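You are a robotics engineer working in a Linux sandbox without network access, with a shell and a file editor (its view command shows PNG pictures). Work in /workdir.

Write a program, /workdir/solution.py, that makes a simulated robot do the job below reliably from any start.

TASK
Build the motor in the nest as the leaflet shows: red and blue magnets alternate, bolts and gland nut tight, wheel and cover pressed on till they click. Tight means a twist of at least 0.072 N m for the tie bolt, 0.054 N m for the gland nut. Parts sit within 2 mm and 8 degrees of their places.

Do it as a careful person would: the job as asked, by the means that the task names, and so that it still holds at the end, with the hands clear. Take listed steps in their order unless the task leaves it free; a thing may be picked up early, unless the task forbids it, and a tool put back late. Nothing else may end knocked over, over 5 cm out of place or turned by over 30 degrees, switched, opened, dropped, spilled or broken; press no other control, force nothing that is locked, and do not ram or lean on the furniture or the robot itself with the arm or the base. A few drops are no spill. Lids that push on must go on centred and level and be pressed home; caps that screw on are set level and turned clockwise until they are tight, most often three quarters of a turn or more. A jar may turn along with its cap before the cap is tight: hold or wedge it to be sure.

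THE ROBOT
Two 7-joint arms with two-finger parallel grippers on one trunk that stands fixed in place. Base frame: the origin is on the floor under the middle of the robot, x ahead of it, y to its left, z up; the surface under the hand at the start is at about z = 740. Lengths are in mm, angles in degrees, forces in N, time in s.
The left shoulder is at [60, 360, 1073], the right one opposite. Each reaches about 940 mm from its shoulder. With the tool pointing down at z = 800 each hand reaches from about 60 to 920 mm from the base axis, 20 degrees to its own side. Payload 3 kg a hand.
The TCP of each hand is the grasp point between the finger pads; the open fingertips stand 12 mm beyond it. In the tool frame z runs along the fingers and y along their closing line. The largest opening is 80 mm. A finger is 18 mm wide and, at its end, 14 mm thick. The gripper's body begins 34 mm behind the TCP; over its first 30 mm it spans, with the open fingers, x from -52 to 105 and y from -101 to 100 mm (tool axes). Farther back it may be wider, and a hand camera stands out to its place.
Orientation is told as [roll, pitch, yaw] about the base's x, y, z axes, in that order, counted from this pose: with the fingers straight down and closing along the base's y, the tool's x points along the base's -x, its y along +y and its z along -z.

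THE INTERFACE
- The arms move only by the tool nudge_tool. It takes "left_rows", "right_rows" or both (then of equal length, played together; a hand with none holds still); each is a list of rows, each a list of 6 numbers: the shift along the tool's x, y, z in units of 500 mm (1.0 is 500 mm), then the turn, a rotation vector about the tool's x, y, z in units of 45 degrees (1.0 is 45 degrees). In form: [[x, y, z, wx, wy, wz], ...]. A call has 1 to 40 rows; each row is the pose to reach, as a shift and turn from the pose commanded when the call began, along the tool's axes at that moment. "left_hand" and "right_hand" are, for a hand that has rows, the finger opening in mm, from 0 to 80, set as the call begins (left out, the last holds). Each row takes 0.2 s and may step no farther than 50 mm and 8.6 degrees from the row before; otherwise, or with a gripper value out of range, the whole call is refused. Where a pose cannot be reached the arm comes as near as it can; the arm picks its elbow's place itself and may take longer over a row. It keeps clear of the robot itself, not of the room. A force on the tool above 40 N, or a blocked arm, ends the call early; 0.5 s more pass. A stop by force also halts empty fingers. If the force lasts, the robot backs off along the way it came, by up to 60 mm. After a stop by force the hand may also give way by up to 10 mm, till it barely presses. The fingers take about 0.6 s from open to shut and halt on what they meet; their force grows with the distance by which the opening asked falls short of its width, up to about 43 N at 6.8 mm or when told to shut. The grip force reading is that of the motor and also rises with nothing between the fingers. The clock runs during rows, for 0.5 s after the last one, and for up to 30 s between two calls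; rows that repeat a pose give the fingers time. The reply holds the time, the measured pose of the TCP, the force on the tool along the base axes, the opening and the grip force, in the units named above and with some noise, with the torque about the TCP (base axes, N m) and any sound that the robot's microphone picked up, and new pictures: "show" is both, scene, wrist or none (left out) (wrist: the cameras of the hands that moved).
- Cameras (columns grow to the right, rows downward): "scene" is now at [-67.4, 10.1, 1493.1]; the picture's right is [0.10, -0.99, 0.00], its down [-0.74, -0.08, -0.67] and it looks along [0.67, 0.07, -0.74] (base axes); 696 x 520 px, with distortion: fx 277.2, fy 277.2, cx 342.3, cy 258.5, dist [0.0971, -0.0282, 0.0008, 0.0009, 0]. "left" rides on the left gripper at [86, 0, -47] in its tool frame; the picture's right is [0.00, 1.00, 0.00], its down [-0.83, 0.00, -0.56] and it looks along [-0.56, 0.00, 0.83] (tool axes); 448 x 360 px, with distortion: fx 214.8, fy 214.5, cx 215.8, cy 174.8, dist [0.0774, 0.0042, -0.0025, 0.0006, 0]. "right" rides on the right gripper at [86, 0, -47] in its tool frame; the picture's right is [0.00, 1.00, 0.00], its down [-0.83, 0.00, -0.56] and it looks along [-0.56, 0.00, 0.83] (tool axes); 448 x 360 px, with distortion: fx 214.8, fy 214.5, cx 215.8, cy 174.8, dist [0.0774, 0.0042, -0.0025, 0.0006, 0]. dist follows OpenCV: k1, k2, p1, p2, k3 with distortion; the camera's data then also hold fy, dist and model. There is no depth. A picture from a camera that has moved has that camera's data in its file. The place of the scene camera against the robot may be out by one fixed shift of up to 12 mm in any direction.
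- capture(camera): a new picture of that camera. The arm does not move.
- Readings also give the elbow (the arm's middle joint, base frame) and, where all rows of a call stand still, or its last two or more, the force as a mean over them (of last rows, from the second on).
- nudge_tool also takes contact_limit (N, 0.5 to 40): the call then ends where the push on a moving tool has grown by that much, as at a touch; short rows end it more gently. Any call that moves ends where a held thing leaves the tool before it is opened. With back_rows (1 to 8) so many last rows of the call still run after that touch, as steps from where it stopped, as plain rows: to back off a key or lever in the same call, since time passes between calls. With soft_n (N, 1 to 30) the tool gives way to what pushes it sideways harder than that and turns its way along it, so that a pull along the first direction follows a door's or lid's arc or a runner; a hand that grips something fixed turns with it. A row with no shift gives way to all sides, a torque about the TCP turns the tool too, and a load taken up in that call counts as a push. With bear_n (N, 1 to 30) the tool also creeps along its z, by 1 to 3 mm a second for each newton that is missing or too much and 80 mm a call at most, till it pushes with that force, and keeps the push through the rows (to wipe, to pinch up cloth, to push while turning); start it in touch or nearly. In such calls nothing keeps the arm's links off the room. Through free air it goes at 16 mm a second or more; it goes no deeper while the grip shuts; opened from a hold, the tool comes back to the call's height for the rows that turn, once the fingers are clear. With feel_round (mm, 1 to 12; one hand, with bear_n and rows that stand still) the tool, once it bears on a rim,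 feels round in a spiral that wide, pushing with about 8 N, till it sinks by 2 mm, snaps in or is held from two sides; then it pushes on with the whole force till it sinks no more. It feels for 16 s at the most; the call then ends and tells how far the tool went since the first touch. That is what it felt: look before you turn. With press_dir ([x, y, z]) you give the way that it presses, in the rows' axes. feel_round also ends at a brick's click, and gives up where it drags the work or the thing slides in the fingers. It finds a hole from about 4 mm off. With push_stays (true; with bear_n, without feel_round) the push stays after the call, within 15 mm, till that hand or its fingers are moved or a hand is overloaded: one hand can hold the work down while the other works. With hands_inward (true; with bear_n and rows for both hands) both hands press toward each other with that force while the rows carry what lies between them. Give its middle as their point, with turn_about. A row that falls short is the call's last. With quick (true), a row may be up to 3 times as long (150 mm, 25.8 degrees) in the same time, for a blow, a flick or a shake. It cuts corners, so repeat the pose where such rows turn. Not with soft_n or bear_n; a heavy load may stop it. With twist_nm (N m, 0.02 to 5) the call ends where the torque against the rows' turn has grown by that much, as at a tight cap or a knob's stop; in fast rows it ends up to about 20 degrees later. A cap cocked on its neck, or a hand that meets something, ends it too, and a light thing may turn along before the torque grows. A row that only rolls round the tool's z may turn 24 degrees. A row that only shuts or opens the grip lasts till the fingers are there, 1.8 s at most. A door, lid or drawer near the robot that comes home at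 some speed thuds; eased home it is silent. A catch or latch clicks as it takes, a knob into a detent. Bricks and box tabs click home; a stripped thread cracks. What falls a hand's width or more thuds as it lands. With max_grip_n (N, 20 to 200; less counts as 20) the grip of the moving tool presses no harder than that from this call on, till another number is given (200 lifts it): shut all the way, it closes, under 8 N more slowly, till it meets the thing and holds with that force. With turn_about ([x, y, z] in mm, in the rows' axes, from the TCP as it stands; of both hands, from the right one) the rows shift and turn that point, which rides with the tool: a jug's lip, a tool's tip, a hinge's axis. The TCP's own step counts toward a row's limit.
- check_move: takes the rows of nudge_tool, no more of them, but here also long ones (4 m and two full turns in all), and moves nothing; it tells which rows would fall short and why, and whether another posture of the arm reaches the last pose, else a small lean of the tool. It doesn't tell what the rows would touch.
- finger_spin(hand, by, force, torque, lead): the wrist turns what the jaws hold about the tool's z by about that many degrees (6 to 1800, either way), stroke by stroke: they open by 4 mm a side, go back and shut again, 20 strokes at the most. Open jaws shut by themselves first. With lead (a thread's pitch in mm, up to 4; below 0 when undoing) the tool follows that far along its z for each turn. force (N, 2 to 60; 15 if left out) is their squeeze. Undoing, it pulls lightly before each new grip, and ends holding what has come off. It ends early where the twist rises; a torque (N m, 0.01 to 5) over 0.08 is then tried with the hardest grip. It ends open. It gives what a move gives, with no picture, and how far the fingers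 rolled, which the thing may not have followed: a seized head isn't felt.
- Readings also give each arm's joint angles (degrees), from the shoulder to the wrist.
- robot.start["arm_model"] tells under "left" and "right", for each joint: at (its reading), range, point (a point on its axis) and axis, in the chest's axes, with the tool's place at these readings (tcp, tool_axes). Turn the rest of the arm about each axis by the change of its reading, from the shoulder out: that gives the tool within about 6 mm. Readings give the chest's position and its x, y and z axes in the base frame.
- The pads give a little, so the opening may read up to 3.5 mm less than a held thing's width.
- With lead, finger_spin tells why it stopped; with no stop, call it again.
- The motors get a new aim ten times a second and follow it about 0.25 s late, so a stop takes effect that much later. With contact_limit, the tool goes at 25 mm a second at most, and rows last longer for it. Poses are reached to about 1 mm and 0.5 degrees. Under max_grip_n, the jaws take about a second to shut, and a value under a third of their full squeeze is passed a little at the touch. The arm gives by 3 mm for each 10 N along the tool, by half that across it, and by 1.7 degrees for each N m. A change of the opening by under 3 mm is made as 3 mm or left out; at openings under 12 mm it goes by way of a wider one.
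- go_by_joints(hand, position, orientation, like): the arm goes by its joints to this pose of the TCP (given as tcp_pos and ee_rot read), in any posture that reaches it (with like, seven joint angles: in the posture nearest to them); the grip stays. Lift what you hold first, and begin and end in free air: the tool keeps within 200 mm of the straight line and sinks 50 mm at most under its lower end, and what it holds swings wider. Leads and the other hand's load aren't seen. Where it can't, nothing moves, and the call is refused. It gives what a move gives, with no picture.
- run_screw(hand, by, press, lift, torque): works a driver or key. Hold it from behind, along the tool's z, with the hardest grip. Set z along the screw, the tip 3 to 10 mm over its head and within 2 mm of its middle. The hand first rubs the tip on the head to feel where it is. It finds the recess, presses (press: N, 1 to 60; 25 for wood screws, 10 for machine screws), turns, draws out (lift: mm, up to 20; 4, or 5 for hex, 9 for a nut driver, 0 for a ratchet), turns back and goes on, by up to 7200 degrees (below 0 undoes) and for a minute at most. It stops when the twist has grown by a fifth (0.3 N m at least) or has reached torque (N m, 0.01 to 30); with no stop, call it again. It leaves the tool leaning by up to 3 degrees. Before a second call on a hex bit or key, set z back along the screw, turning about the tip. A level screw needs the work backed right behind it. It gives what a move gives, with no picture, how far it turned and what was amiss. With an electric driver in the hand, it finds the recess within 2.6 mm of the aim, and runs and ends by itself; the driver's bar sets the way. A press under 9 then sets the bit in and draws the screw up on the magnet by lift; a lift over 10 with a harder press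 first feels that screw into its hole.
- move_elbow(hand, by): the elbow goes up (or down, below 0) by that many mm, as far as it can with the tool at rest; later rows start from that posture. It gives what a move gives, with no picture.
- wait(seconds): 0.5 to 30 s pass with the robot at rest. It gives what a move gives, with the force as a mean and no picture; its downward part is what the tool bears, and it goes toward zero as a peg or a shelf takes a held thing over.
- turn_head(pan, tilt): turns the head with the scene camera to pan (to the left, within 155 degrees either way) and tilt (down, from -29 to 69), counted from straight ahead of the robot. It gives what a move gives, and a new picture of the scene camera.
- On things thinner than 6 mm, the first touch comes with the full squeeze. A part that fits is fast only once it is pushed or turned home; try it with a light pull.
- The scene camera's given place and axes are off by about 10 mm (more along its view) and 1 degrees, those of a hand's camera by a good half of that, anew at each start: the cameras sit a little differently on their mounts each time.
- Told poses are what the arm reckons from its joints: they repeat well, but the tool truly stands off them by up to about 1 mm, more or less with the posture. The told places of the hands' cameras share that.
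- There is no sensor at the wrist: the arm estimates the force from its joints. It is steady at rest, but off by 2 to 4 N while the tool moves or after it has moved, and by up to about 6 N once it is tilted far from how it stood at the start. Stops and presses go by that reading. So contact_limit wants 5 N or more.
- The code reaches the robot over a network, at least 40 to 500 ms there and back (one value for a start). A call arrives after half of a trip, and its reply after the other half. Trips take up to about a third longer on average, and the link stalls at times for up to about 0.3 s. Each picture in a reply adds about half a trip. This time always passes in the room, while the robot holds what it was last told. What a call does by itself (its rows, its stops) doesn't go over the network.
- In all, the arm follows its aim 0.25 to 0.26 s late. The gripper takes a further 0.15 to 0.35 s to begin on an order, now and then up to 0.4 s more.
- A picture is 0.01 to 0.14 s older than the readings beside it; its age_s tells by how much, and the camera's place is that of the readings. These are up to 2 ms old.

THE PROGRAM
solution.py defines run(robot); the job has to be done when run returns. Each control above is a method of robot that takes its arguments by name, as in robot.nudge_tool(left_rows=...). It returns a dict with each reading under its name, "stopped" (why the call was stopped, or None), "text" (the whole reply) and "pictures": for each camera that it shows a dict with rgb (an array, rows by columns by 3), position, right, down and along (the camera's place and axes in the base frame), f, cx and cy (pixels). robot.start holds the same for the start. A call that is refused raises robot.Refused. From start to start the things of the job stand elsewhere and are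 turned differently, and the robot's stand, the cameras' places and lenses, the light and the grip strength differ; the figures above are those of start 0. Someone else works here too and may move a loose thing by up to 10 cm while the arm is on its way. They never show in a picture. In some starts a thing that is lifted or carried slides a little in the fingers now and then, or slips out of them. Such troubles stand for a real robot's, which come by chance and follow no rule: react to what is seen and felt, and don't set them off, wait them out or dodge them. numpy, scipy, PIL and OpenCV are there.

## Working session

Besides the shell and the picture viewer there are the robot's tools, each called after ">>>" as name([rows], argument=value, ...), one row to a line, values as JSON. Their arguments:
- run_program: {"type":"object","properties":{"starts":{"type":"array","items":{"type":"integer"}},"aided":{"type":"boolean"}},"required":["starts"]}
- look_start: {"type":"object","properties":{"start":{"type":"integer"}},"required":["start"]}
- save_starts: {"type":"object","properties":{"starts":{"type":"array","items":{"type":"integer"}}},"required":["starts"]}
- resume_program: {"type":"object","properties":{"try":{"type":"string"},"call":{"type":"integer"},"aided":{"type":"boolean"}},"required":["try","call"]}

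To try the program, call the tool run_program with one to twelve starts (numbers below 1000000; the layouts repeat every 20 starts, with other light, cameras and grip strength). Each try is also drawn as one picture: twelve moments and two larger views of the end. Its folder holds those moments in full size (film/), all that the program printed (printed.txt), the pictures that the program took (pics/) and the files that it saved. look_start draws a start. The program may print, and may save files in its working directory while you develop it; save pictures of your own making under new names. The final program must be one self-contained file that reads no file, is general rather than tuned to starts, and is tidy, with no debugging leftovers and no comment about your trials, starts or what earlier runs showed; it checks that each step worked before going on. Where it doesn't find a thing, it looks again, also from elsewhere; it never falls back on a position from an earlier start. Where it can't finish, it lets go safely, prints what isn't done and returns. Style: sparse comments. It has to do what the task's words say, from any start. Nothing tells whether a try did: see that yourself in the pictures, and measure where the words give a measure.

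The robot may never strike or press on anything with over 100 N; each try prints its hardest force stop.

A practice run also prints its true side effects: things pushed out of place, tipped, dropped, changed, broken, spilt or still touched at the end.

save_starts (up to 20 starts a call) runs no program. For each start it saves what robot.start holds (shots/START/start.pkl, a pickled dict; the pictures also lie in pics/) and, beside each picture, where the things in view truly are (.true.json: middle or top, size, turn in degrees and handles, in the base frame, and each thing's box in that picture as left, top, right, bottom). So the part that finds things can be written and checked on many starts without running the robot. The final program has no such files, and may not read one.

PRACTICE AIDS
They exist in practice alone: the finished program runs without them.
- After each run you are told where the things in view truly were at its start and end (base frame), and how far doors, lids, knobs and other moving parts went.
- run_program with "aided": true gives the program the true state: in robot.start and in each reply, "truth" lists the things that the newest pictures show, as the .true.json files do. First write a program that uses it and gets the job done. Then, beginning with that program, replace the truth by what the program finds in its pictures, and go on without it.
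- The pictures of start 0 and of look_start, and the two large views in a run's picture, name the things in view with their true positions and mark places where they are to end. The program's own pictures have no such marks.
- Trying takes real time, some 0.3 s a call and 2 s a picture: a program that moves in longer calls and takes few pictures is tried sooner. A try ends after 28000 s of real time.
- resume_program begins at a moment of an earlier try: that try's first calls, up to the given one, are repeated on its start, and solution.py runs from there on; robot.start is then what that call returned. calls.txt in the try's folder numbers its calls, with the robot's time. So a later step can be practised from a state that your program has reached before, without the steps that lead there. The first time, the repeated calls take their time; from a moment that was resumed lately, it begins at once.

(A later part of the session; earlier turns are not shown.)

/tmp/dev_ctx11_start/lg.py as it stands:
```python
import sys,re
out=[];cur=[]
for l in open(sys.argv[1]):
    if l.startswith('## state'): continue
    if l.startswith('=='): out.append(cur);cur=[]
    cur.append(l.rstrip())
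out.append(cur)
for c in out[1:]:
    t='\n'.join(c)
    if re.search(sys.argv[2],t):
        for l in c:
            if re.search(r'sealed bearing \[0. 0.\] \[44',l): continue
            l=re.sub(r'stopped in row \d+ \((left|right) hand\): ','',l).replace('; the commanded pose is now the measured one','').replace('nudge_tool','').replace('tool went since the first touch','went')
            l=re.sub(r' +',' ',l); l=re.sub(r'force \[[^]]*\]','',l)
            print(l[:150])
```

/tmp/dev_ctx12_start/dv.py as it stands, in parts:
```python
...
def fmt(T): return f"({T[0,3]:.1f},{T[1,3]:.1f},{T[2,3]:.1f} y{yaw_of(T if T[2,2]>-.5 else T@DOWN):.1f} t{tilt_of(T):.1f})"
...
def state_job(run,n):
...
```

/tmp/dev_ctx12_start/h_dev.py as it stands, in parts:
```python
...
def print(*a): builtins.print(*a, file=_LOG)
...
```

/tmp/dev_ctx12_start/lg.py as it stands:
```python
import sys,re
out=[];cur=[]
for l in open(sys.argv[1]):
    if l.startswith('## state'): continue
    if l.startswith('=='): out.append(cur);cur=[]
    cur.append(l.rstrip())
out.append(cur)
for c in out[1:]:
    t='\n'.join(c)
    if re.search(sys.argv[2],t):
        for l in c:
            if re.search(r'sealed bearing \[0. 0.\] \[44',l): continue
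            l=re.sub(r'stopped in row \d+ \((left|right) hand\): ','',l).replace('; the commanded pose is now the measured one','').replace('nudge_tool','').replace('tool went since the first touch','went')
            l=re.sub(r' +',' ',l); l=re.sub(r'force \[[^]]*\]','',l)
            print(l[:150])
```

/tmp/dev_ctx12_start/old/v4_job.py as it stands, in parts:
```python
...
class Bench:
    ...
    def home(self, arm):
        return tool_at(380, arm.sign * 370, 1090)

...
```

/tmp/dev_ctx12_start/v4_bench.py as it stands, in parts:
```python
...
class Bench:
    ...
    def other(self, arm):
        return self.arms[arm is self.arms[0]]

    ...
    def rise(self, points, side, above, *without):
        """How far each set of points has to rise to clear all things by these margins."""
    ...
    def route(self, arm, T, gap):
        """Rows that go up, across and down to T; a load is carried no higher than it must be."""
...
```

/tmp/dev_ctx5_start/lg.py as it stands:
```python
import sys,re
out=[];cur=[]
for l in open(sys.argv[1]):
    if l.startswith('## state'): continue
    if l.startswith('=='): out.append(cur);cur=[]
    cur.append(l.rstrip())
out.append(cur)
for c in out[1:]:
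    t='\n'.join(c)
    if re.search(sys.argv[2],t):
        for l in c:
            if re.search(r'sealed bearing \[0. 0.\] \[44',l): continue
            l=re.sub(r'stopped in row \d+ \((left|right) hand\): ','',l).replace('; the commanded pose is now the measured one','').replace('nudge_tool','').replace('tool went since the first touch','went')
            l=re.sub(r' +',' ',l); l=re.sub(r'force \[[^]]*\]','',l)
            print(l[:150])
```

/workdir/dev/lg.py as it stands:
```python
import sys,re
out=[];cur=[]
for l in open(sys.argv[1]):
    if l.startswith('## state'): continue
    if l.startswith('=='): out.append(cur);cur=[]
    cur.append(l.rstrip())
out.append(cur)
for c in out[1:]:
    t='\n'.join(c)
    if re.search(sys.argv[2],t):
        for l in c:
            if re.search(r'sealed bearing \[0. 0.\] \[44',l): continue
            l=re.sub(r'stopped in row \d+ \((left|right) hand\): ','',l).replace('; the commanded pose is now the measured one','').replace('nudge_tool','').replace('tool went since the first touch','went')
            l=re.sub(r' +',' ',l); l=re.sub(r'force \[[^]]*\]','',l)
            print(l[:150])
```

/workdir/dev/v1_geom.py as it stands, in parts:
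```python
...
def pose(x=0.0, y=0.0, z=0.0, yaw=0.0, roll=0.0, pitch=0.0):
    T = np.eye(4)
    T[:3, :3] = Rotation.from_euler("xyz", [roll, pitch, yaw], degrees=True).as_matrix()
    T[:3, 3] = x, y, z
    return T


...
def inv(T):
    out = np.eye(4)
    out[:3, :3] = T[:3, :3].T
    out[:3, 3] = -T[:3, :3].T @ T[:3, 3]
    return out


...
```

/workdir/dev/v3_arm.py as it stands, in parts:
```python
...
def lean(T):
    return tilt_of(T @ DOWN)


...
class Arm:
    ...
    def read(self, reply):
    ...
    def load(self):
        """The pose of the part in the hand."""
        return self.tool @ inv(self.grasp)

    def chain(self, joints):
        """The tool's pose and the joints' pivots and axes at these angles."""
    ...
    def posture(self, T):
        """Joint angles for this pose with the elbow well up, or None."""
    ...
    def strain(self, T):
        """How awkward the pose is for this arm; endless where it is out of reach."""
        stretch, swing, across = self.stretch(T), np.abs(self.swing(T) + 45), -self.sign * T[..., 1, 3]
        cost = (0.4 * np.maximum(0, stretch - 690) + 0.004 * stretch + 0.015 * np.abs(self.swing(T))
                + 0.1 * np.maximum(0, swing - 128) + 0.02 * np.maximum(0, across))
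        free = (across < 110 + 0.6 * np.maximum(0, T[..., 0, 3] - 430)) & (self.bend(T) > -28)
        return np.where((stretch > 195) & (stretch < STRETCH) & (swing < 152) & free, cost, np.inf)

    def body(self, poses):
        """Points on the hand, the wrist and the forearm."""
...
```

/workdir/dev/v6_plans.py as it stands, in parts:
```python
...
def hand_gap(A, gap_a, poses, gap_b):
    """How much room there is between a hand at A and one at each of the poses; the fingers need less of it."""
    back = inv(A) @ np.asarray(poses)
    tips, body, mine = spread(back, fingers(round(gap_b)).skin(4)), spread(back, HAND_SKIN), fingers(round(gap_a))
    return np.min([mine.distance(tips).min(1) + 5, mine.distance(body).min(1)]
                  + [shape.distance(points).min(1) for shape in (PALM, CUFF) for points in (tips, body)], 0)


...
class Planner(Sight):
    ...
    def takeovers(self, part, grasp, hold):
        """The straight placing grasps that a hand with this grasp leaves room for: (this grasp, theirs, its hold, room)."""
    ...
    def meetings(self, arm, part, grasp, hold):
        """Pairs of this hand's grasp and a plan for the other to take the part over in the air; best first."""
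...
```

```bash
cd /workdir; grep -n -A3 -B3 '^ *\[485' runs/037_start356/log.txt | cut -c1-400; cat dev/h_dev.py | head -70; python3 -c "
import pickle;print(pickle.load(open('/workdir/dev/nests.pkl','rb'))[16])"; ls runs/037_start356/film runs/037_start356/state*
```

```text
287-   confirm v479 True 0.76 [ 0.38 -0.25 -0.08 -0.02 -0.04  0.53] (38.9,-105.7,2.3 y-27.2 t88.3) TRUE[9, -91, 3] z-4..10 y-109 t88
288-   confirm v479 True 0.6 [ 1.39 -0.74  0.5  -0.04 -0.08  0.47] (39.9,-106.3,2.9 y-27.3 t88.3) TRUE[9, -91, 3] z-4..10 y-109 t88
289-   gripped right (10.3,-0.0,7.0 y180.0 t94.9) lean 3 cost 44 gap 2.5 j [   9.   38.   11.  118.  -23.   24. -115.]
290:   [485 ] the left forearm leant on something, up to 37 N | row 5 (left): the arm was blocked (forearm on something outside)
291-   [486 ] the left forearm leant on something, up to 19 N | row 3 (left): the arm was blocked (forearm on something outside)
292-   [487 ] the left forearm leant on something, up to 29 N | row 2 (left): the arm was blocked (forearm on something outside)
293-   [488 ] the left forearm leant on something, up to 31 N | row 2 (left): the arm was blocked


# ================= dev harness
import pickle, time, os, traceback, builtins, warnings
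np.set_printoptions(precision=2, suppress=True, linewidth=190)
_LOG = open('log.txt', 'w', buffering=1)
def print(*a): builtins.print(*a, file=_LOG)
say = builtins.print
TRUE_NAME = {"flange": "flange", "rotor": "rotor", "stator": "stator", "shield": "shield", "wheel": "wheel", "cover": "cover", "gland nut": "nut", "hall board": "board", "balance ring": "ring", "washer": "washer"}
def tn(name): return TRUE_NAME.get(name) or [w for w in ('bearing', 'magnet', 'bolt', 'driver') if w in name][0]
class Spy:
    def __init__(s, robot, n0=0):
        s._r = robot; s.start = robot.start; s.n = n0; s.truth = {}; s.latest = []; s.note(robot.start); s.Refused = robot.Refused; s.t = robot.start.get('t', 0); s.hard = ''; s.limit = 1e9
    def note(s, o):
        if o.get('truth'):
            s.latest = o['truth']
            for t in o['truth']: s.truth[t['name']] = t
    def __getattr__(s, name):
        f = getattr(s._r, name)
        def g(**k):
            if s.t > s.limit: raise RuntimeError('dev time limit')
            o = f(**k); s.n += 1; s.note(o); s.t = o.get('t', s.t)
            known = ("stops so far", 'left_', 'right_', 't:', 'chest', 'head', 'left joints', 'right joints', 'truth')
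            extra = [l for l in o['text'].split('\n') if not l.startswith(known) and l != s.hard]
            for l in extra:
                if l.startswith('hardest press'): s.hard = l
            if extra and name not in ('capture', 'move_elbow'):
                t = ' | '.join(extra)
                for a, b in (("; the commanded pose now lies on the row's line, as far along as the tool got", ''), ('the force on the tool changed by as much as was asked', 'touch'), ('; the commanded pose is now the measured one', ''), ('stopped in row', 'row'), (' hand)', ')')): t = t.replace(a, b)
                print(f'   [{s.n} {name.replace("nudge_tool", "")}]', t[:300])
            return o
        return g
def fmt(T): return f"({T[0,3]:.1f},{T[1,3]:.1f},{T[2,3]:.1f} y{yaw_of(T if T[2,2]>-.5 else T@DOWN):.1f} t{tilt_of(T):.1f})"
SKIP = ('robot', 'arms', 'parts')
def snapshot(job, tag):
    d = dict(parts={k: {a: getattr(p, a) for a in ('pose', 'fitted', 'seat', 'lost', 'colour', 'oriented', 'fast')} for k, p in job.parts.items()},
             job={k: v for k, v in job.__dict__.items() if k not in SKIP},
             arms=[{k: (v.name if k == 'part' and v else v.__dict__ if k == 'hold' and v else v) for k, v in a.__dict__.items() if k not in ('robot', 'reply')} for a in job.arms])
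    pickle.dump(d, open(f'state_{job.robot.n}.pkl', 'wb')); print(f'## state {job.robot.n} t={job.robot.t:.0f} {tag}')
def restore(job, d):
    for k, v in d['parts'].items(): job.parts[k].__dict__.update(v)
    job.__dict__.update(d['job'])
    for a, s in zip(job.arms, d['arms']):
        a.__dict__.update(s)
        if a.part: a.part = job.parts[a.part]
        if isinstance(a.hold, dict): h = Hold(1, 1); h.__dict__.update(a.hold); a.hold = h
        a.reply = {}
def truths(job, name, near, within=60):
    return [t for t in job.robot.latest if t['name'].endswith(tn(name)) and np.linalg.norm(np.array(t['centre'][:2]) - near[:2]) < within]
def tt(job, name, near, within=45, rel=None):
    rel = job.nest[:3, 3] if rel is None else rel
    ts = sorted(truths(job, name, near, within), key=lambda t: np.linalg.norm(np.array(t['centre']) - near))[:1]
    return ' '.join(f"TRUE{np.round(np.array(t['centre']) - rel).astype(int).tolist()} z{t['foot_top_z'][0]-740:.0f}..{t['foot_top_z'][1]-740:.0f} y{t['yaw']:.0f} t{t['tilt']}" for t in ts)
def after(cls, name):
    def deco(hook):
        f = getattr(cls, name)
        def g(self, *a, **k):
            r = f(self, *a, **k); hook(self, r, *a, **k); return r
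        setattr(cls, name, g)
    return deco
JOB = [None]
@after(Arm, 'view')
def _(arm, v):
    job = JOB[0]
    pickle.dump(dict(f=v.f, c=v.c, dist=v.dist, told=v.told, camera=v.camera, tool=v.tool, gap=arm.gap, side=arm.side, truth=job.robot.latest, nest=job.nest, part=arm.part and arm.part.name, grasp=arm.grasp,
                     other=(job.other(arm).tool, job.other(arm).gap), png=cv2.imencode('.png', v.rgb)[1], poses={k: p.pose for k, p in job.parts.items()}), open(f'view_{job.robot.n:04d}.pkl', 'wb'))
    v.n = job.robot.n
_settle = settle
def settle(views, shape, T, *a, **k):
    fit = _settle(views, shape, T, *a, **k); LAST[:] = [fit]; return fit
[570. -50. 740.]
runs/037_start356/state_123.pkl
runs/037_start356/state_140.pkl
runs/037_start356/state_166.pkl
runs/037_start356/state_180.pkl
runs/037_start356/state_192.pkl
runs/037_start356/state_204.pkl
runs/037_start356/state_216.pkl
runs/037_start356/state_235.pkl
runs/037_start356/state_259.pkl
runs/037_start356/state_278.pkl
runs/037_start356/state_295.pkl
runs/037_start356/state_306.pkl
runs/037_start356/state_395.pkl
runs/037_start356/state_411.pkl
runs/037_start356/state_422.pkl
runs/037_start356/state_499.pkl
runs/037_start356/state_504.pkl
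runs/037_start356/state_513.pkl
runs/037_start356/state_516.pkl
runs/037_start356/state_519.pkl
runs/037_start356/state_535.pkl
runs/037_start356/state_546.pkl
runs/037_start356/state_559.pkl
runs/037_start356/state_573.pkl
runs/037_start356/state_589.pkl
runs/037_start356/state_591.pkl
runs/037_start356/state_66.pkl

runs/037_start356/film:
00_0s.png
01_47s.png
02_105s.png
03_181s.png
04_295s.png
05_459s.png
06_723s.png
07_895s.png
08_1109s.png
09_1374s.png
10_1696s.png
11_1988s.png
```

```bash
cd /workdir/dev; cat > /tmp/b1.py <<'E'
exec(open('/workdir/dev/dv.py').read())
job=state_job('037_start356',422)
b=job.parts['bolt 4']; b.pose=job.nest@pose(39.9,-106.3,2.9,yaw=-27.3)@pose(pitch=88.3)
print(fmt(inv(job.nest)@b.pose))
v=load('037_start356',479); b.pose=v.d['poses']['bolt 4']; print(fmt(inv(job.nest)@b.pose))
for k,T in v.d['poses'].items(): job.parts[k].pose=T
picks=job.picks(b,True)
plan=next((p for p in picks[:300] if any(job.takeovers(b,p.grasp,p.hold))),picks[0])
print(plan.arm.side,plan.cost,fmt(plan.grasp))
arm=plan.arm; other=job.other(arm); arm.part=b; b.pose=None; arm.gap=3
other.aim=other.told=other.home.copy()
for (grasp, p), turn in itertools.product(job.meetings(arm, b, plan.grasp, plan.hold)[:60], (50, -50, 0)):
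    A, B = p.pose @ grasp, p.pose @ p.grasp
    askance, behind = (B @ pose(z=-110, yaw=yaw) for yaw in (turn * b.slender, 0))
    if (np.isfinite(other.strain(askance)) and job.rise(other.body([askance]), 20, 18, b)[0] <= 0
            and all(a.posture(T) is not None for a, T in ((arm, A), (other, B), (other, behind), (other, askance)))
            and hand_gap(A, arm.gap, job.route(other, askance, 80), 80).min() > 25): break
print('A',fmt(A),lean(A),'B',fmt(B),lean(B),'ask',fmt(askance),turn, other.posture(askance), other.chain(other.posture(askance))[1])
rows=job.route(other,askance,80)
for r in rows: 
    j=other.posture(r); print(fmt(r),round(lean(r)),j, None if j is None else other.chain(j)[1][[3,5]].round().tolist())
E
OMP_NUM_THREADS=1 python3 /tmp/b1.py; sed -n '300,330p' ../runs/037_start356/log.txt | cut -c1-220
```

```text
(39.9,-106.3,2.9 y-27.3 t88.3)
(39.4,-106.8,2.4 y-27.8 t88.3)
right 44.39080288161911 (10.5,0.0,7.4 y180.0 t95.0)
A (400.0,0.0,815.0 y90.0 t135.0) 45.00000000000003 B (400.0,39.0,845.1 y-75.0 t140.0) 40.000000000000064 ask (400.0,109.7,929.4 y-125.0 t140.0) 50 [  35.14   -9.04   -4.88  156.09   74.78   34.35 -159.77] [[  59.9   360.   1072.8 ]
 [  59.9   360.   1072.8 ]
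 [  19.26  388.63 1384.89]
 [  89.68  347.64 1397.84]
 [ 327.71  204.17 1120.29]
 [ 327.71  204.17 1120.29]
 [ 400.01  173.9  1006.03]]
(359.7,379.9,1089.8 y0.0 t180.0) 0 [ -3.78 -47.44   0.01 156.94   0.    70.5   -3.78] [[-117.0, 348.0, 1347.0], [272.0, 374.0, 1297.0]]
(360.8,372.9,1089.8 y-3.2 t179.0) 1 [ -2.31 -47.98   0.14 157.44  -0.43  69.65  -5.28] [[-120.0, 353.0, 1346.0], [270.0, 368.0, 1295.0]]
(361.8,366.0,1089.8 y-6.4 t177.9) 2 [ -0.87 -48.51   0.26 157.94  -0.82  68.76  -6.82] [[-122.0, 357.0, 1344.0], [267.0, 362.0, 1294.0]]
(362.8,359.1,1086.6 y-9.6 t176.9) 3 [  0.54 -48.92   0.36 158.87  -1.18  67.29  -8.4 ] [[-124.0, 361.0, 1343.0], [265.0, 356.0, 1289.0]]
(363.9,352.1,1083.4 y-12.8 t175.9) 4 [  1.93 -49.3    0.45 159.79  -1.48  65.77 -10.02] [[-126.0, 366.0, 1341.0], [262.0, 351.0, 1284.0]]
(364.9,345.2,1079.3 y-16.0 t174.9) 5 [  3.28 -49.61   0.53 160.83  -1.75  64.05 -11.69] [[-127.0, 370.0, 1340.0], [260.0, 346.0, 1278.0]]
(365.9,338.3,1075.2 y-19.2 t173.8) 6 [  4.6  -49.87   0.58 161.85  -1.96  62.27 -13.41] [[-128.0, 374.0, 1340.0], [258.0, 341.0, 1272.0]]
(367.0,331.4,1071.1 y-22.4 t172.8) 7 [  5.88 -50.08   0.62 162.87  -2.12  60.43 -15.19] [[-129.0, 379.0, 1339.0], [255.0, 337.0, 1266.0]]
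(368.0,324.4,1067.0 y-25.6 t171.8) 8 [  7.13 -50.23   0.64 163.87  -2.22  58.52 -17.04] [[-129.0, 383.0, 1338.0], [253.0, 333.0, 1260.0]]
(369.0,317.5,1062.8 y-28.8 t170.8) 9 [  8.34 -50.32   0.64 164.85  -2.25  56.56 -18.96] [[-129.0, 387.0, 1338.0], [250.0, 329.0, 1254.0]]
(370.1,310.6,1058.7 y-32.1 t169.7) 10 [  9.52 -50.34   0.62 165.81  -2.21  54.54 -20.97] [[-128.0, 391.0, 1338.0], [248.0, 326.0, 1247.0]]
(371.1,303.6,1054.6 y-35.3 t168.7) 11 [ 10.67 -50.28   0.58 166.75  -2.1   52.45 -23.06] [[-127.0, 394.0, 1338.0], [246.0, 322.0, 1241.0]]
(372.1,296.7,1050.5 y-38.5 t167.7) 12 [ 11.78 -50.13   0.51 167.66  -1.89  50.31 -25.26] [[-126.0, 398.0, 1339.0], [244.0, 319.0, 1234.0]]
(373.2,289.8,1046.4 y-41.7 t166.7) 13 None None
(374.2,282.9,1042.3 y-44.9 t165.6) 14 None None
(375.2,275.9,1038.2 y-48.1 t164.6) 15 None None
(376.3,269.0,1034.0 y-51.3 t163.6) 16 None None
(377.3,262.1,1029.9 y-54.5 t162.6) 17 None None
(378.3,255.1,1025.8 y-57.7 t161.5) 18 None None
(379.4,248.2,1021.7 y-60.9 t160.5) 19 None None
(380.4,241.3,1017.6 y-64.1 t159.5) 21 None None
(381.4,234.4,1013.5 y-67.3 t158.5) 22 None None
(382.5,227.4,1009.4 y-70.5 t157.4) 23 None None
(383.5,220.5,1005.2 y-73.7 t156.4) 24 None None
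(384.5,213.6,1001.1 y-76.9 t155.4) 25 None None
(385.5,206.7,997.0 y-80.1 t154.4) 26 None None
(386.6,199.7,992.9 y-83.3 t153.3) 27 None None
(387.6,192.8,988.8 y-86.5 t152.3) 28 None None
(388.6,185.9,984.7 y-89.7 t151.3) 29 None None
(389.7,178.9,980.6 y-92.9 t150.3) 30 None None
(390.7,172.0,976.4 y-96.2 t149.2) 31 None None
(391.7,165.1,972.3 y-99.4 t148.2) 32 None None
(392.8,158.2,968.2 y-102.6 t147.2) 33 [  43.59  -24.91  -11.82  167.17   54.31   16.82 -120.72] [[28.0, 414.0, 1393.0], [267.0, 233.0, 1139.0]]
(393.8,151.2,964.1 y-105.8 t146.2) 34 [  41.93  -22.73   -9.78  165.39   60.53   19.22 -128.8 ] [[34.0, 402.0, 1396.0], [275.0, 226.0, 1139.0]]
(394.8,144.3,960.0 y-109.0 t145.1) 35 [  40.47  -20.69   -8.37  163.78   64.83   21.71 -135.44] [[41.0, 392.0, 1397.0], [283.0, 221.0, 1139.0]]
(395.9,137.4,955.9 y-112.2 t144.1) 36 [  39.17  -18.71   -7.33  162.27   67.84   24.27 -141.06] [[48.0, 383.0, 1398.0], [291.0, 218.0, 1138.0]]
(396.9,130.4,951.7 y-115.4 t143.1) 37 [  38.28  -16.77   -6.83  160.82   69.85   26.79 -145.86] [[56.0, 376.0, 1399.0], [299.0, 215.0, 1136.0]]
(397.9,123.5,947.6 y-118.6 t142.1) 38 [  37.24  -14.81   -6.23  159.37   71.23   29.41 -150.11] [[64.0, 368.0, 1399.0], [308.0, 212.0, 1134.0]]
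(399.0,116.6,943.5 y-121.8 t141.0) 39 [  36.29  -12.83   -5.74  157.9    72.07   32.03 -153.88] [[73.0, 361.0, 1399.0], [317.0, 209.0, 1131.0]]
(400.0,109.7,939.4 y-125.0 t140.0) 40 [  35.4   -10.82   -5.31  156.4    72.47   34.65 -157.25] [[82.0, 354.0, 1399.0], [326.0, 207.0, 1128.0]]
(400.0,109.7,939.4 y-125.0 t140.0) 40 [  35.4   -10.82   -5.31  156.4    72.47   34.65 -157.25] [[82.0, 354.0, 1399.0], [326.0, 207.0, 1128.0]]
(400.0,109.7,939.4 y-125.0 t140.0) 40 [  35.4   -10.82   -5.31  156.4    72.47   34.65 -157.25] [[82.0, 354.0, 1399.0], [326.0, 207.0, 1128.0]]
(400.0,109.7,929.4 y-125.0 t140.0) 40 [  35.14   -9.04   -4.88  156.09   74.78   34.35 -159.77] [[90.0, 348.0, 1398.0], [328.0, 204.0, 1120.0]]
   [493 ] the left forearm leant on something, up to 40 N | hardest press of base, trunk or arm so far: 35 N | row 2 (left): the arm was blocked (forearm on something outside)
   [494 ] the left forearm leant on something, up to 42 N | row 3 (left): the arm was blocked (forearm on something outside)
the left arm cannot get clear
   [495 ] the left forearm leant on something, up to 35 N | row 2 (left): the arm was blocked (forearm on something outside)
   [496 ] the left forearm leant on something, up to 34 N | row 2 (left): the arm was blocked (forearm on something outside)
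   [497 go_by_joints] the left forearm leant on something, up to 27 N | stopped (left): the arm was blocked
   [499 ] right hand out of reach, approached as far as the arm can: row 13 (row 13: the arm would meet the other arm; short by 2.0 mm and 3.0 degrees)
the right arm was stopped on its way (fell short)
## state 499 t=1573 FAILED
== withdraw  t=1573
   [500 ] left hand out of reach, approached as far as the arm can: row 3 (row 3: the arm would meet the other arm; short by 6.0 mm and 6.0 degrees)
   [502 go_by_joints] the left forearm leant on something, up to 43 N | hardest press of base, trunk or arm so far: 36 N | stopped (left): the arm was blocked
## state 504 t=1583 ok
== tighten bolt 1 t=1583
   confirm v506 True 0.78 [-0.53  0.2  -0.    0.32  0.3   2.46] (99.2,-306.4,5.0 y-0.6 t0.4) 
   confirm v507 True 0.75 [ 0.16 -0.41 -0.04 -0.42 -0.1   0.43] (99.5,-307.6,5.0 y-0.2 t0.8) 
   confirm v507 True 0.73 [-0.01 -0.22 -0.14 -0.25  0.02  0.21] (99.1,-307.1,4.9 y-0.4 t0.7) 
   gripped right (0.2,-0.0,198.9 y-0.0 t180.0) lean 1 cost 3 gap 41.9 j [ 14.  20. -14. 113.   5.  49.  -3.]
   in hand v511 0.65 0 [0.08 0.29 0.03 0.44 0.07 0.17] load (23.0,22.7,135.7 y29.7 t0.0) 
   [513 run_screw] heard: click | turned: 0.0 | stopped: the twist has grown
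## state 513 t=1633 ok
== tighten bolt 2 t=1633
   in hand v514 0.65 0 [0.08 0.26 0.09 0.38 0.26 0.12] load (-23.9,24.2,136.3 y30.0 t0.1) 
   [516 run_screw] heard: click | turned: 0.0 | stopped: the twist has grown
## state 516 t=1661 ok
== tighten bolt 3 t=1661
   in hand v517 0.66 0 [ 0.1   0.22 -0.03  0.3   0.46  0.1 ] load (-23.5,-23.6,136.3 y29.9 t0.1) 
   [519 run_screw] heard: click | turned: 0.0 | stopped: the twist has grown
## state 519 t=1690 ok
== put_away driver t=1690
   in hand v520 0.65 0 [ 0.16  0.08  0.09 -0.19  0.81  0.07] load (45.2,-298.1,30.2 y81.0 t0.7) 
```

```bash
cd /workdir; cat > dev/tally.py <<'E'
import sys,re,glob
for d in sorted(x for r in sys.argv[1:] for x in glob.glob(f'/workdir/runs/{r}_start*')):
    try: L=open(d+'/log.txt').read().split('\n== ')
    except Exception: continue
    out=[]
    for i,c in enumerate(L[1:],1):
        h=c.split('\n')[0]; t0=float(h.split('t=')[1]); m=re.findall(r'## state \d+ t=(\d+) (\w+)',c)
        ev=len(re.findall('DROPPED',c)),len(re.findall('slipped out',c))
        res=m[-1][1] if m else 'LIMIT'
        if ev!=(0,0) or res!='ok':
            out.append(f"{h.split(' t=')[0].replace('fit ','')}[{'D'*ev[0]}{'S'*ev[1]}{'T' if 'TURNING' in c else ''}{'r' if 'STROKE' in c else ''}{'h' if 'HANDED' in c else ''}] {res} {float(m[-1][0])-t0 if m else 0:.0f}s")
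    print(d.split('/')[-1],'; '.join(out))
E
python3 dev/tally.py 033 034 035 036 037
```

```text
033_start300 
033_start301 
033_start304 
033_start305 front bearing[S] ok 74s; rear bearing[S] ok 93s
033_start310 shield[S] ok 164s; click_on cover[S] ok 106s
033_start312 magnet 4[S] ok 97s; click_on wheel[] LIMIT 0s
033_start313 flange[S] ok 97s
033_start314 
033_start315 
033_start317 
033_start318 
033_start319 
034_start312 
035_start36 
036_start322 flange[r] FAILED 310s
036_start323 flange[DSS] LIMIT 0s
036_start326 flange[Dh] ok 133s; rotor[Dr] FAILED 58s
036_start327 front bearing[D] ok 80s; rotor[D] LIMIT 0s
036_start328 magnet 4[D] ok 81s; shield[D] ok 90s; bolt 2[D] ok 73s; click_on cover[D] ok 98s
036_start329 flange[D] ok 94s; magnet 3[D] ok 126s; magnet 4[Drh] ok 249s; balance ring[Dh] LIMIT 0s; stator[D] ok 135s; washer[D] FAILED 334s; bolt 3[Dh] ok 182s; tighten bolt 3[] LIMIT 0s; withdraw [] LIMIT 0s; hall board[] LIMIT 0s; click_on wheel[] LIMIT 0s; click_on cover[Drh] LIMIT 0s
036_start331 rotor[Drh] ok 310s; magnet 1[D] ok 97s; magnet 2[D] ok 104s; balance ring[D] ok 99s; stator[D] ok 87s; washer[D] ok 190s; bolt 1[Drh] ok 211s; bolt 3[D] ok 82s; tighten bolt 1[D] ok 84s; click_on wheel[D] ok 102s
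036_start334 rotor[DSh] ok 372s; magnet 1[D] ok 76s; balance ring[D] ok 105s; washer[D] FAILED 144s; shield[D] ok 113s; bolt 1[Dr] LIMIT 0s; withdraw [] LIMIT 0s; bolt 3[DSrh] ok 372s; bolt 4[Drh] ok 261s; hall board[Dh] ok 219s
036_start336 flange[S] ok 84s; magnet 1[Drh] ok 430s; balance ring[D] ok 104s; stator[DS] ok 150s; shield[D] ok 90s; bolt 1[Dr] FAILED 159s; hall board[Dh] FAILED 249s; click_on wheel[D] ok 91s
036_start337 flange[D] ok 84s; rotor[D] LIMIT 0s
036_start338 flange[D] ok 84s; front bearing[D] ok 91s; magnet 3[D] ok 98s; balance ring[Dh] ok 157s; rear bearing[Dh] ok 161s; washer[D] ok 104s; bolt 1[D] ok 76s; bolt 2[D] ok 69s; bolt 3[D] ok 76s; tighten bolt 1[D] ok 89s
036_start339 front bearing[DDrh] FAILED 314s; withdraw [] LIMIT 0s; put_back driver[h] FAILED 0s; put_back driver[h] FAILED 0s; rotor[h] FAILED 0s; withdraw [] LIMIT 0s; put_back driver[h] FAILED 0s; put_back driver[h] FAILED 0s
037_start342 rotor[Dh] ok 154s; magnet 1[] LIMIT 0s; magnet 4[h] LIMIT 0s; bolt 1[Dr] FAILED 124s; bolt 3[Dh] ok 161s; hall board[DTh] LIMIT 0s
037_start343 washer[S] ok 96s; bolt 1[DSrh] ok 367s; tighten bolt 1[Dh] LIMIT 0s; hall board[h] LIMIT 0s; click_on wheel[] LIMIT 0s; click_on cover[h] LIMIT 0s
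037_start346 flange[ST] ok 97s; rotor[Dh] ok 144s; bolt 4[Dr] FAILED 410s
037_start347 stator[DTh] ok 237s; hall board[DTh] LIMIT 0s
037_start348 rotor[Dh] ok 177s; magnet 2[Drh] LIMIT 0s; withdraw [] FAILED 9s; square_up rotor[] FAILED 89s
037_start349 magnet 2[D] ok 103s; balance ring[S] ok 100s; rear bearing[S] ok 93s; shield[Th] FAILED 74s; withdraw [] FAILED 4s
037_start351 tighten bolt 1[D] FAILED 193s; hall board[] FAILED 0s; click_on wheel[] FAILED 0s; click_on cover[] FAILED 0s
037_start356 flange[DTh] ok 168s; rotor[S] ok 86s; bolt 1[Drh] ok 309s; bolt 4[DSr] FAILED 272s
```

```bash
cd /workdir; python3 dev/lg.py runs/037_start348/log.txt '== fit magnet 2' | grep -v redness | head -64; echo; python3 dev/lg.py runs/037_start349/log.txt '== fit shield|== withdraw' | head -40
```

```text
== fit magnet 2 t=615
 confirm v169 True 0.64 [0.2 0.44 0.03 0.04 0.03 0.39] (-49.8,-151.5,4.0 y0.4 t0.0) TRUE[-49, -152, 19] z4..33 y-90 t0
 confirm v170 True 0.73 [-0.12 0.15 0.01 -0.29 0.01 0.79] (-49.9,-152.5,4.0 y1.2 t0.3) TRUE[-49, -152, 19] z4..33 y-90 t0
 confirm v171 True 0.8 [ 0.12 0.05 -0. -0.03 -0. -0.67] (-49.8,-152.4,4.0 y0.5 t0.3) TRUE[-49, -152, 19] z4..33 y-90 t0
 confirm v171 True 0.74 [ 0.09 -0.11 0.07 -0.32 0.02 0.09] (-49.9,-152.7,4.1 y1.3 t0.6) TRUE[-49, -152, 19] z4..33 y-90 t0
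 gripped right (0.0,0.7,27.7 y90.0 t179.8) lean 0 cost 3 gap 11.1 j [ 26. 39. -1. 111. 1. 31. -67.]
DROPPED magnet 2 row 7 of 17 at (-29.9,-96.8,111.2 y-0.8 t0.5)
 confirm v181 False 0.2 [ 1.34 -0.31 0.11 0.05 0.01 -0.85] (-45.7,-153.3,4.1 y-0.8 t0.1) TRUE[-49, -188, 19] z4..33 y-90 t0
 recognise v183 444 0.7 (60.4,-81.7,4.8 y146.8 t90.6) TRUE[70, -69, 2] z0..4 y-135 t90
 FOUND magnet 2 (60.4,-81.7,4.8 y146.8 t90.6) TRUE[70, -69, 2] z0..4 y-135 t90
 confirm v187 True 0.78 [ 0.36 -0. 0.14 0.15 -0.11 -0.07] (60.7,-81.6,4.9 y146.7 t90.4) TRUE[70, -69, 2] z0..4 y-135 t90
 STROKE magnet 2 (60.7,-81.6,4.9 y146.7 t90.4) (3, array([-0.81, -0.59, 0. ])) 76
 confirm v188 True 0.78 [ 0.06 0.32 0.03 0.41 -0.34 -0.08] (99.7,-305.9,5.1 y-0.1 t0.5)
 confirm v189 True 0.78 [ 0.21 0.13 -0.08 -0.17 -0.28 0.11] (100.5,-307.1,5.0 y0.0 t0.7)
 confirm v189 True 0.7 [-0.01 -0.66 -0.09 -0.12 -0.04 0.47] (99.8,-306.7,5.0 y0.4 t0.5)
 gripped right (0.2,-0.0,198.9 y0.0 t179.6) lean 0 cost 3 gap 41.8 j [ 24. 39. -20. 84. 15. 60. -0.]
 in hand v193 0.68 0 [ 0.06 -0.18 0.49 0.03 -0.05 0.21] load (143.7,-69.7,35.9 y0.2 t5.8)
 confirm v193 True 0.73 [-0.27 0.86 0. 0.02 0.01 0.11] (60.5,-81.8,4.9 y146.9 t90.4) TRUE[70, -69, 2] z0..4 y-135 t90
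 STROKE magnet 2 (60.5,-81.8,4.9 y146.9 t90.4) (3, array([-0.59, -0.81, 0. ])) 82
 in hand v198 0.69 0 [ 0.09 -0.17 0.49 -0.01 -0.06 0.09] load (125.8,-54.0,34.7 y24.5 t4.7)
 confirm v198 True 0.77 [ 0.76 0.17 0.02 0.01 0.03 -0.2 ] (60.3,-81.6,4.9 y146.7 t90.4) TRUE[70, -69, 2] z0..4 y-86 t90
 STROKE magnet 2 (60.3,-81.6,4.9 y146.7 t90.4) (3, array([-0.59, -0.81, 0. ])) 85
 in hand v203 0.7 0 [ 0.03 -0.12 0.4 0. 0.04 0.05] load (122.8,-47.3,34.4 y29.8 t4.8)
 confirm v203 True 0.74 [ 0.6 0.63 0.01 0.02 0.03 -0.04] (60.3,-81.6,4.9 y146.7 t90.4) TRUE[70, -69, 2] z0..4 y144 t90
 STROKE magnet 2 (60.3,-81.6,4.9 y146.7 t90.4) (3, array([-0.59, -0.81, 0. ])) 87
 in hand v208 0.7 0 [ 0.02 -0.12 0.4 -0.01 0.03 0.06] load (122.9,-46.4,34.6 y29.8 t5.0)
 confirm v208 True 0.77 [0.64 0.35 0.01 0.01 0.03 0.13] (56.3,-86.9,4.9 y146.9 t90.4) TRUE[66, -74, 2] z0..4 y110 t90
 STROKE magnet 2 (56.3,-86.9,4.9 y146.9 t90.4) (2, array([-0.81, -0.59, 0. ])) 87
 in hand v213 0.7 0 [ 0.01 -0.13 0.38 -0. 0.06 0.06] load (113.7,-47.6,33.3 y30.1 t3.8)
 confirm v213 True 0.75 [ 0.05 0.12 0. 0.02 0.02 -0.09] (56.1,-86.8,4.9 y146.8 t90.4) TRUE[65, -75, 2] z0..4 y121 t90
 STROKE magnet 2 (56.1,-86.8,4.9 y146.8 t90.4) (2, array([-0.81, -0.59, 0. ])) 90
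 in hand v218 0.7 0 [ 0.01 -0.13 0.4 -0.01 0.04 -0.02] load (113.7,-48.0,33.3 y30.0 t3.9)
 confirm v218 True 0.75 [ 0.45 0.08 0.01 0.02 0.01 -0.61] (55.2,-87.7,4.9 y146.2 t90.4) TRUE[65, -75, 2] z0..4 y130 t90
 STROKE magnet 2 (55.2,-87.7,4.9 y146.2 t90.4) (2, array([-0.95, -0.31, 0. ])) 90
 in hand v223 0.71 0 [-0.02 -0.11 0.38 0.01 0.07 -0. ] load (92.2,-53.2,28.7 y30.1 t0.5)
 confirm v223 True 0.76 [ 1.42 0.39 0.03 0.01 0.01 -0.19] (54.9,-88.0,5.0 y146.0 t90.4) TRUE[65, -75, 2] z0..4 y153 t90
 STROKE magnet 2 (54.9,-88.0,5.0 y146.0 t90.4) (2, array([-0.95, -0.31, 0. ])) 90
 in hand v228 0.72 0 [-0.04 -0.11 0.39 -0.01 0.04 0.11] load (91.3,-54.8,28.7 y29.7 t0.4)
 confirm v228 True 0.75 [-0.21 0.55 -0. 0. 0.01 2.39] (53.4,-87.6,5.0 y148.4 t90.4) TRUE[62, -75, 2] z0..4 y-179 t90
 STROKE magnet 2 (53.4,-87.6,5.0 y148.4 t90.4) (2, array([-0.81, -0.59, 0. ])) 91
 in hand v233 0.7 0 [-0.07 -0.11 0.38 -0.02 0.02 0.02] load (111.5,-47.8,32.6 y29.8 t3.5)
 confirm v233 True 0.75 [ 0.12 0.75 0. 0.02 0.04 -1.73] (41.5,-97.2,5.0 y146.7 t90.4) TRUE[51, -85, 2] z0..4 y-1 t90
 STROKE magnet 2 (41.5,-97.2,5.0 y146.7 t90.4) (0, array([-0.95, -0.31, 0. ])) 91
 in hand v238 0.72 0 [-0.07 -0.1 0.35 -0.03 0.04 -0. ] load (97.2,-53.1,29.5 y29.7 t1.1)
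 confirm v238 True 0.74 [0.19 0.72 0. 0.01 0.03 5.32] (33.1,-95.0,5.0 y152.1 t90.4) TRUE[41, -82, 2] z0..4 y140 t90
 STROKE magnet 2 (33.1,-95.0,5.0 y152.1 t90.4) (0, array([-0.81, -0.59, 0. ])) 91
 in hand v243 0.7 0 [-0.08 -0.08 0.34 -0.01 0.06 -0.1 ] load (71.5,-66.4,28.3 y29.9 t0.3)
 confirm v243 True 0.76 [ 0.19 0.46 -0.01 -0. 0.02 1.16] (26.4,-100.6,5.0 y153.3 t90.4) TRUE[34, -87, 2] z0..4 y-8 t90
 STROKE magnet 2 (26.4,-100.6,5.0 y153.3 t90.4) (0, array([-0.95, -0.31, 0. ])) 92
 in hand v248 0.7 0 [-0.06 -0.06 0.34 -0.02 0.03 -0.17] load (61.3,-67.0,28.8 y29.9 t0.4)
 confirm v248 True 0.76 [ 0.75 0.93 0.01 -0. 0.01 1.39] (25.3,-100.7,5.0 y154.7 t90.4) TRUE[33, -87, 2] z0..4 y169 t90
 STROKE magnet 2 (25.3,-100.7,5.0 y154.7 t90.4) (0, array([-0.95, -0.31, 0. ])) 92
 in hand v253 0.7 0 [-0.06 -0.06 0.33 -0.01 0.03 -0.17] load (61.1,-67.5,29.1 y29.9 t0.5)
 confirm v253 True 0.75 [ 0.35 0.84 0. -0.01 0.01 4.87] (19.1,-100.2,5.0 y159.5 t90.4) TRUE[25, -86, 2] z0..4 y-24 t90
 STROKE magnet 2 (19.1,-100.2,5.0 y159.5 t90.4) (0, array([-0.95, -0.31, 0. ])) 92
 in hand v258 0.7 0 [-0.05 -0.06 0.32 -0.07 0.01 -0.17] load (53.2,-64.7,28.6 y29.9 t0.7)
 confirm v258 True 0.74 [-0.11 0.16 0.01 -0. 0.01 3.35] (15.9,-100.1,5.0 y162.9 t90.4) TRUE[22, -86, 2] z0..4 y-179 t90
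 STROKE magnet 2 (15.9,-100.1,5.0 y162.9 t90.4) (0, array([-0.95, -0.31, 0. ])) 92
 in hand v263 0.7 0 [-0.03 -0.05 0.38 -0.11 -0.05 -0.17] load (48.7,-64.4,28.9 y29.9 t0.5)
 confirm v263 True 0.76 [-0.1 0.53 -0.01 -0. 0.02 1.39] (7.4,-99.4,5.0 y164.3 t90.4) TRUE[13, -85, 2] z0..4 y-25 t90
 STROKE magnet 2 (7.4,-99.4,5.0 y164.3 t90.4) (0, array([-1., 0., 0.])) 92
 in hand v268 0.71 0 [-0.06 -0.06 0.38 -0.02 0.02 -0.18] load (60.0,-47.1,28.4 y29.9 t0.2)
 confirm v268 True 0.73 [ 1.71 0.3 -0. 0. 0.03 0.07] (7.1,-99.1,5.0 y164.4 t90.4) TRUE[12, -85, 2] z0..4 y-16 t90
 STROKE magnet 2 (7.1,-99.1,5.0 y164.4 t90.4) (0, array([-1., 0., 0.])) 92

== fit shield t=873
 confirm v291 True 0.83 [ 0.08 -0.2 -0.12 -0.16 0.07 0.08] (-24.7,362.8,0.2 y80.6 t0.2) TRUE[-26, 363, 12] z0..23 y-99 t0
 confirm v292 True 0.71 [ 0.27 -0.3 0.37 0.11 -0.31 -0.02] (-24.3,363.6,0.6 y80.6 t0.2) TRUE[-26, 363, 12] z0..23 y-99 t0
 confirm v292 True 0.68 [ 0.04 0.3 0.46 0.48 -0.56 0.17] (-24.5,363.2,0.7 y80.8 t0.5) TRUE[-26, 363, 12] z0..23 y-99 t0
 gripped left (0.0,0.1,14.7 y-90.0 t179.9) lean 1 cost 2 gap 59.4 j [ -0. 34. -9. 126. 13. 20. -29.]
TURNING OVER shield
 held v298 0.61 [-0.02 1.26 2.51 -0.09 0.17 0.19] leans 90.0 90.0 (-219.6,-111.7,127.3 y-29.8 t89.9) TRUE[-221, -103, 128] z87..169 y179 t89
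 gripped right (0.0,-0.0,2.8 y180.0 t0.1) lean 90 cost 28 gap 59.6 j [ 136. -60. -117. 142. 90. 40. -120.]
 HANDED (-219.5,-111.7,126.9 y-29.8 t89.7)
 [311 ] right hand out of reach, approached as far as the arm can: row 12 (row 12: joint 1, 6 at its end (1 is at the shoulder); short by 8.0 mm and 7
the right arm was stopped on its way (fell short)
 [313 ] right hand out of reach, approached as far as the arm can: row 2 (row 2: joint 1, 6 at its end (1 is at the shoulder); short by 3.0 mm and 7.0
the right arm was stopped on its way (fell short)
 [315 ] right hand out of reach, approached as far as the arm can: row 2 (row 2: joint 1, 6 at its end (1 is at the shoulder); short by 3.0 mm and 7.0
the right arm was stopped on its way (fell short)
 [317 ] right hand out of reach, approached as far as the arm can: row 2 (row 2: joint 1, 6 at its end (1 is at the shoulder); short by 3.0 mm and 7.0
the right arm was stopped on its way (fell short)
 [319 ] right hand out of reach, approached as far as the arm can: row 2 (row 2: joint 1, 6 at its end (1 is at the shoulder); short by 3.0 mm and 7.0
the right arm was stopped on its way (fell short)
== withdraw t=947
 [321 ] right hand out of reach, approached as far as the arm can: row 2 (row 2: joint 1, 6 at its end (1 is at the shoulder); short by 3.0 mm and 7.0
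the right arm was stopped on its way (fell short)
 [323 ] right hand out of reach, approached as far as the arm can: row 2 (row 2: joint 1, 6 at its end (1 is at the shoulder); short by 4.0 mm and 7.0
the right arm was stopped on its way (fell short)
```

```bash
cd /workdir; python3 dev/lg.py runs/037_start343/log.txt '== tighten bolt 1' | grep -v redness | head -40; echo; python3 dev/lg.py runs/037_start351/log.txt '== tighten bolt 1' | head -40
```

```text
== tighten bolt 1 t=1281
 confirm v392 True 0.81 [ 0.48 0.37 -0.06 0.47 -0.17 2.49] (98.8,-305.5,5.0 y-0.3 t0.5) TRUE[99, -308, 159] z92..226 y-90 t0
 confirm v393 True 0.78 [ 0.36 -0.04 -0.13 -0.19 -0.34 0.1 ] (99.8,-306.9,4.9 y-0.2 t0.6) TRUE[99, -308, 159] z92..226 y-90 t0
 confirm v393 True 0.71 [ 0.03 0.11 0.05 -0.2 -0.05 0.41] (98.9,-306.7,5.0 y0.1 t0.3) TRUE[99, -308, 159] z92..226 y-90 t0
 gripped right (-0.1,-0.0,198.6 y-0.0 t180.0) lean 0 cost 2 gap 41.9 j [ 4. 27. 1. 100. 0. 53. 4.]
 [398 ] heard: thud
DROPPED driver row 8 of 24 at (80.8,-225.9,89.9 y7.5 t0.5)
 recognise v404 16895 0.32 (91.6,-225.5,11.2 y-16.5 t78.6) TRUE[-18, -185, 34] z-2..70 y70 t78
 recognise v412 16715 0.32 (91.8,-225.4,9.4 y-16.6 t78.1) TRUE[-18, -185, 34] z-2..70 y70 t78
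 recognise v420 13391 0.37 (107.9,-231.7,6.1 y-17.2 t78.2) TRUE[-18, -185, 34] z-2..70 y70 t78
 recognise v428 12740 0.37 (118.2,-235.6,30.8 y-17.6 t88.3) TRUE[-18, -185, 34] z-2..70 y70 t78
 recognise v436 15027 0.35 (98.8,-228.0,13.5 y-17.8 t79.9) TRUE[-18, -185, 34] z-2..70 y70 t78
 FOUND driver (118.2,-235.6,30.8 y-17.6 t88.3) TRUE[-18, -185, 34] z-2..70 y70 t78
 confirm v439 True 0.35 [-0.76 -1.51 -0. -0.06 0.21 -1.5 ] (120.4,-239.8,30.5 y-13.3 t88.2)
 confirm v440 True 0.37 [-0.44 -0.52 0.03 0.03 0.15 -0.15] (119.8,-240.6,30.2 y-16.3 t88.0)
 confirm v441 True 0.37 [ 0.87 -0.48 -0.1 -0.08 -0.07 0.16] (117.8,-239.8,30.3 y-16.1 t88.1) TRUE[-18, -185, 34] z-2..70 y70 t78
 confirm v441 True 0.37 [ 0.03 -0.31 0.07 0.27 0.05 0.08] (119.9,-240.8,30.0 y-16.4 t87.9) TRUE[-18, -185, 34] z-2..70 y70 t78
 gripped right (-0.1,0.0,134.6 y180.0 t90.1) lean 7 cost 25 gap 42.4 j [ 1. 37. 17. 114. -23. 38. -125.]
 HANDED False
 [446 ] row 3 (right): touch
 ASIDE (-61.1,-79.7,39.0 y0.0 t94.7)
 recognise v454 15141 0.27 (-104.0,-77.2,21.9 y4.5 t89.2) TRUE[-210, -81, 21] z0..42 y92 t90
 recognise v462 9910 0.54 (-54.8,-75.1,21.1 y1.5 t89.6)
 FOUND driver (-54.8,-75.1,21.1 y1.5 t89.6)
 confirm v465 True 0.6 [ 0.32 0.04 -0.04 -0.03 0.1 0.34] (-52.5,-74.4,20.9 y1.9 t89.5)
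 confirm v466 True 0.8 [-0.27 -0.06 -0.01 -0.28 0.16 -0.32] (-54.8,-75.1,20.5 y1.9 t89.3)
 confirm v466 True 0.72 [-1.52 -0.07 -0.33 -0.12 -0.27 -0.3 ] (-55.0,-75.1,21.0 y1.7 t89.8) TRUE[-210, -81, 21] z0..42 y92 t90
 gripped right (-0.3,-0.0,135.5 y180.0 t89.9) lean 0 cost 10 gap 41.9 j [ 16. 26. 16. 141. -26. 16. -126.]
 HANDED False
 [471 ] row 3 (right): touch
 ASIDE (-59.7,-59.9,41.3 y-0.1 t95.2)
 recognise v479 15219 0.28 (-106.4,-59.8,19.2 y90.0 t89.1) TRUE[-212, -61, 21] z0..42 y90 t90
 recognise v487 9944 0.54 (-56.9,-59.6,21.3 y-0.0 t89.7) TRUE[-212, -61, 21] z0..42 y90 t90
 FOUND driver (-56.9,-59.6,21.3 y-0.0 t89.7) TRUE[-212, -61, 21] z0..42 y90 t90
 confirm v490 True 0.56 [ 0.24 -0.05 0.24 -0.01 0.64 0.29] (-54.6,-59.1,20.3 y-2.5 t89.1)
TIME LIMIT

== tighten bolt 1 t=855
 confirm v276 True 0.78 [ 0.28 0.45 0.07 0.47 -0.35 2.69] (99.9,-305.4,5.1 y-0.1 t0.6)
 confirm v277 True 0.76 [ 0.2 -0.88 -0.08 -0.33 -0.42 0.25] (100.9,-306.9,5.1 y0.1 t0.8) TRUE[99, -308, 159] z92..226 y-90 t0
 confirm v277 True 0.71 [ 0.01 -0.53 -0.08 -0.16 -0.03 0.67] (100.0,-306.2,5.0 y0.6 t0.5) TRUE[99, -308, 159] z92..226 y-90 t0
 gripped right (-0.0,-0.0,199.0 y-0.0 t179.9) lean 1 cost 3 gap 42.0 j [20. 41. -6. 77. 5. 62. 13.]
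 [282 ] heard: thud, click
DROPPED driver row 8 of 23 at (82.1,-224.1,90.8 y8.2 t2.7)
 recognise v288 15811 0.33 (103.5,-5.1,29.4 y25.4 t90.6)
 recognise v296 15841 0.2 (108.7,-7.6,20.2 y-36.4 t89.7)
 recognise v305 15619 0.2 (108.6,-6.8,20.7 y-36.0 t90.0)
 recognise v313 16062 0.2 (34.5,-108.3,221.1 y-87.8 t178.8)
 FOUND driver (103.5,-5.1,29.4 y25.4 t90.6)
no hand can get at the driver
no hand can get at the driver
no hand can get at the driver
no hand can get at the driver
```

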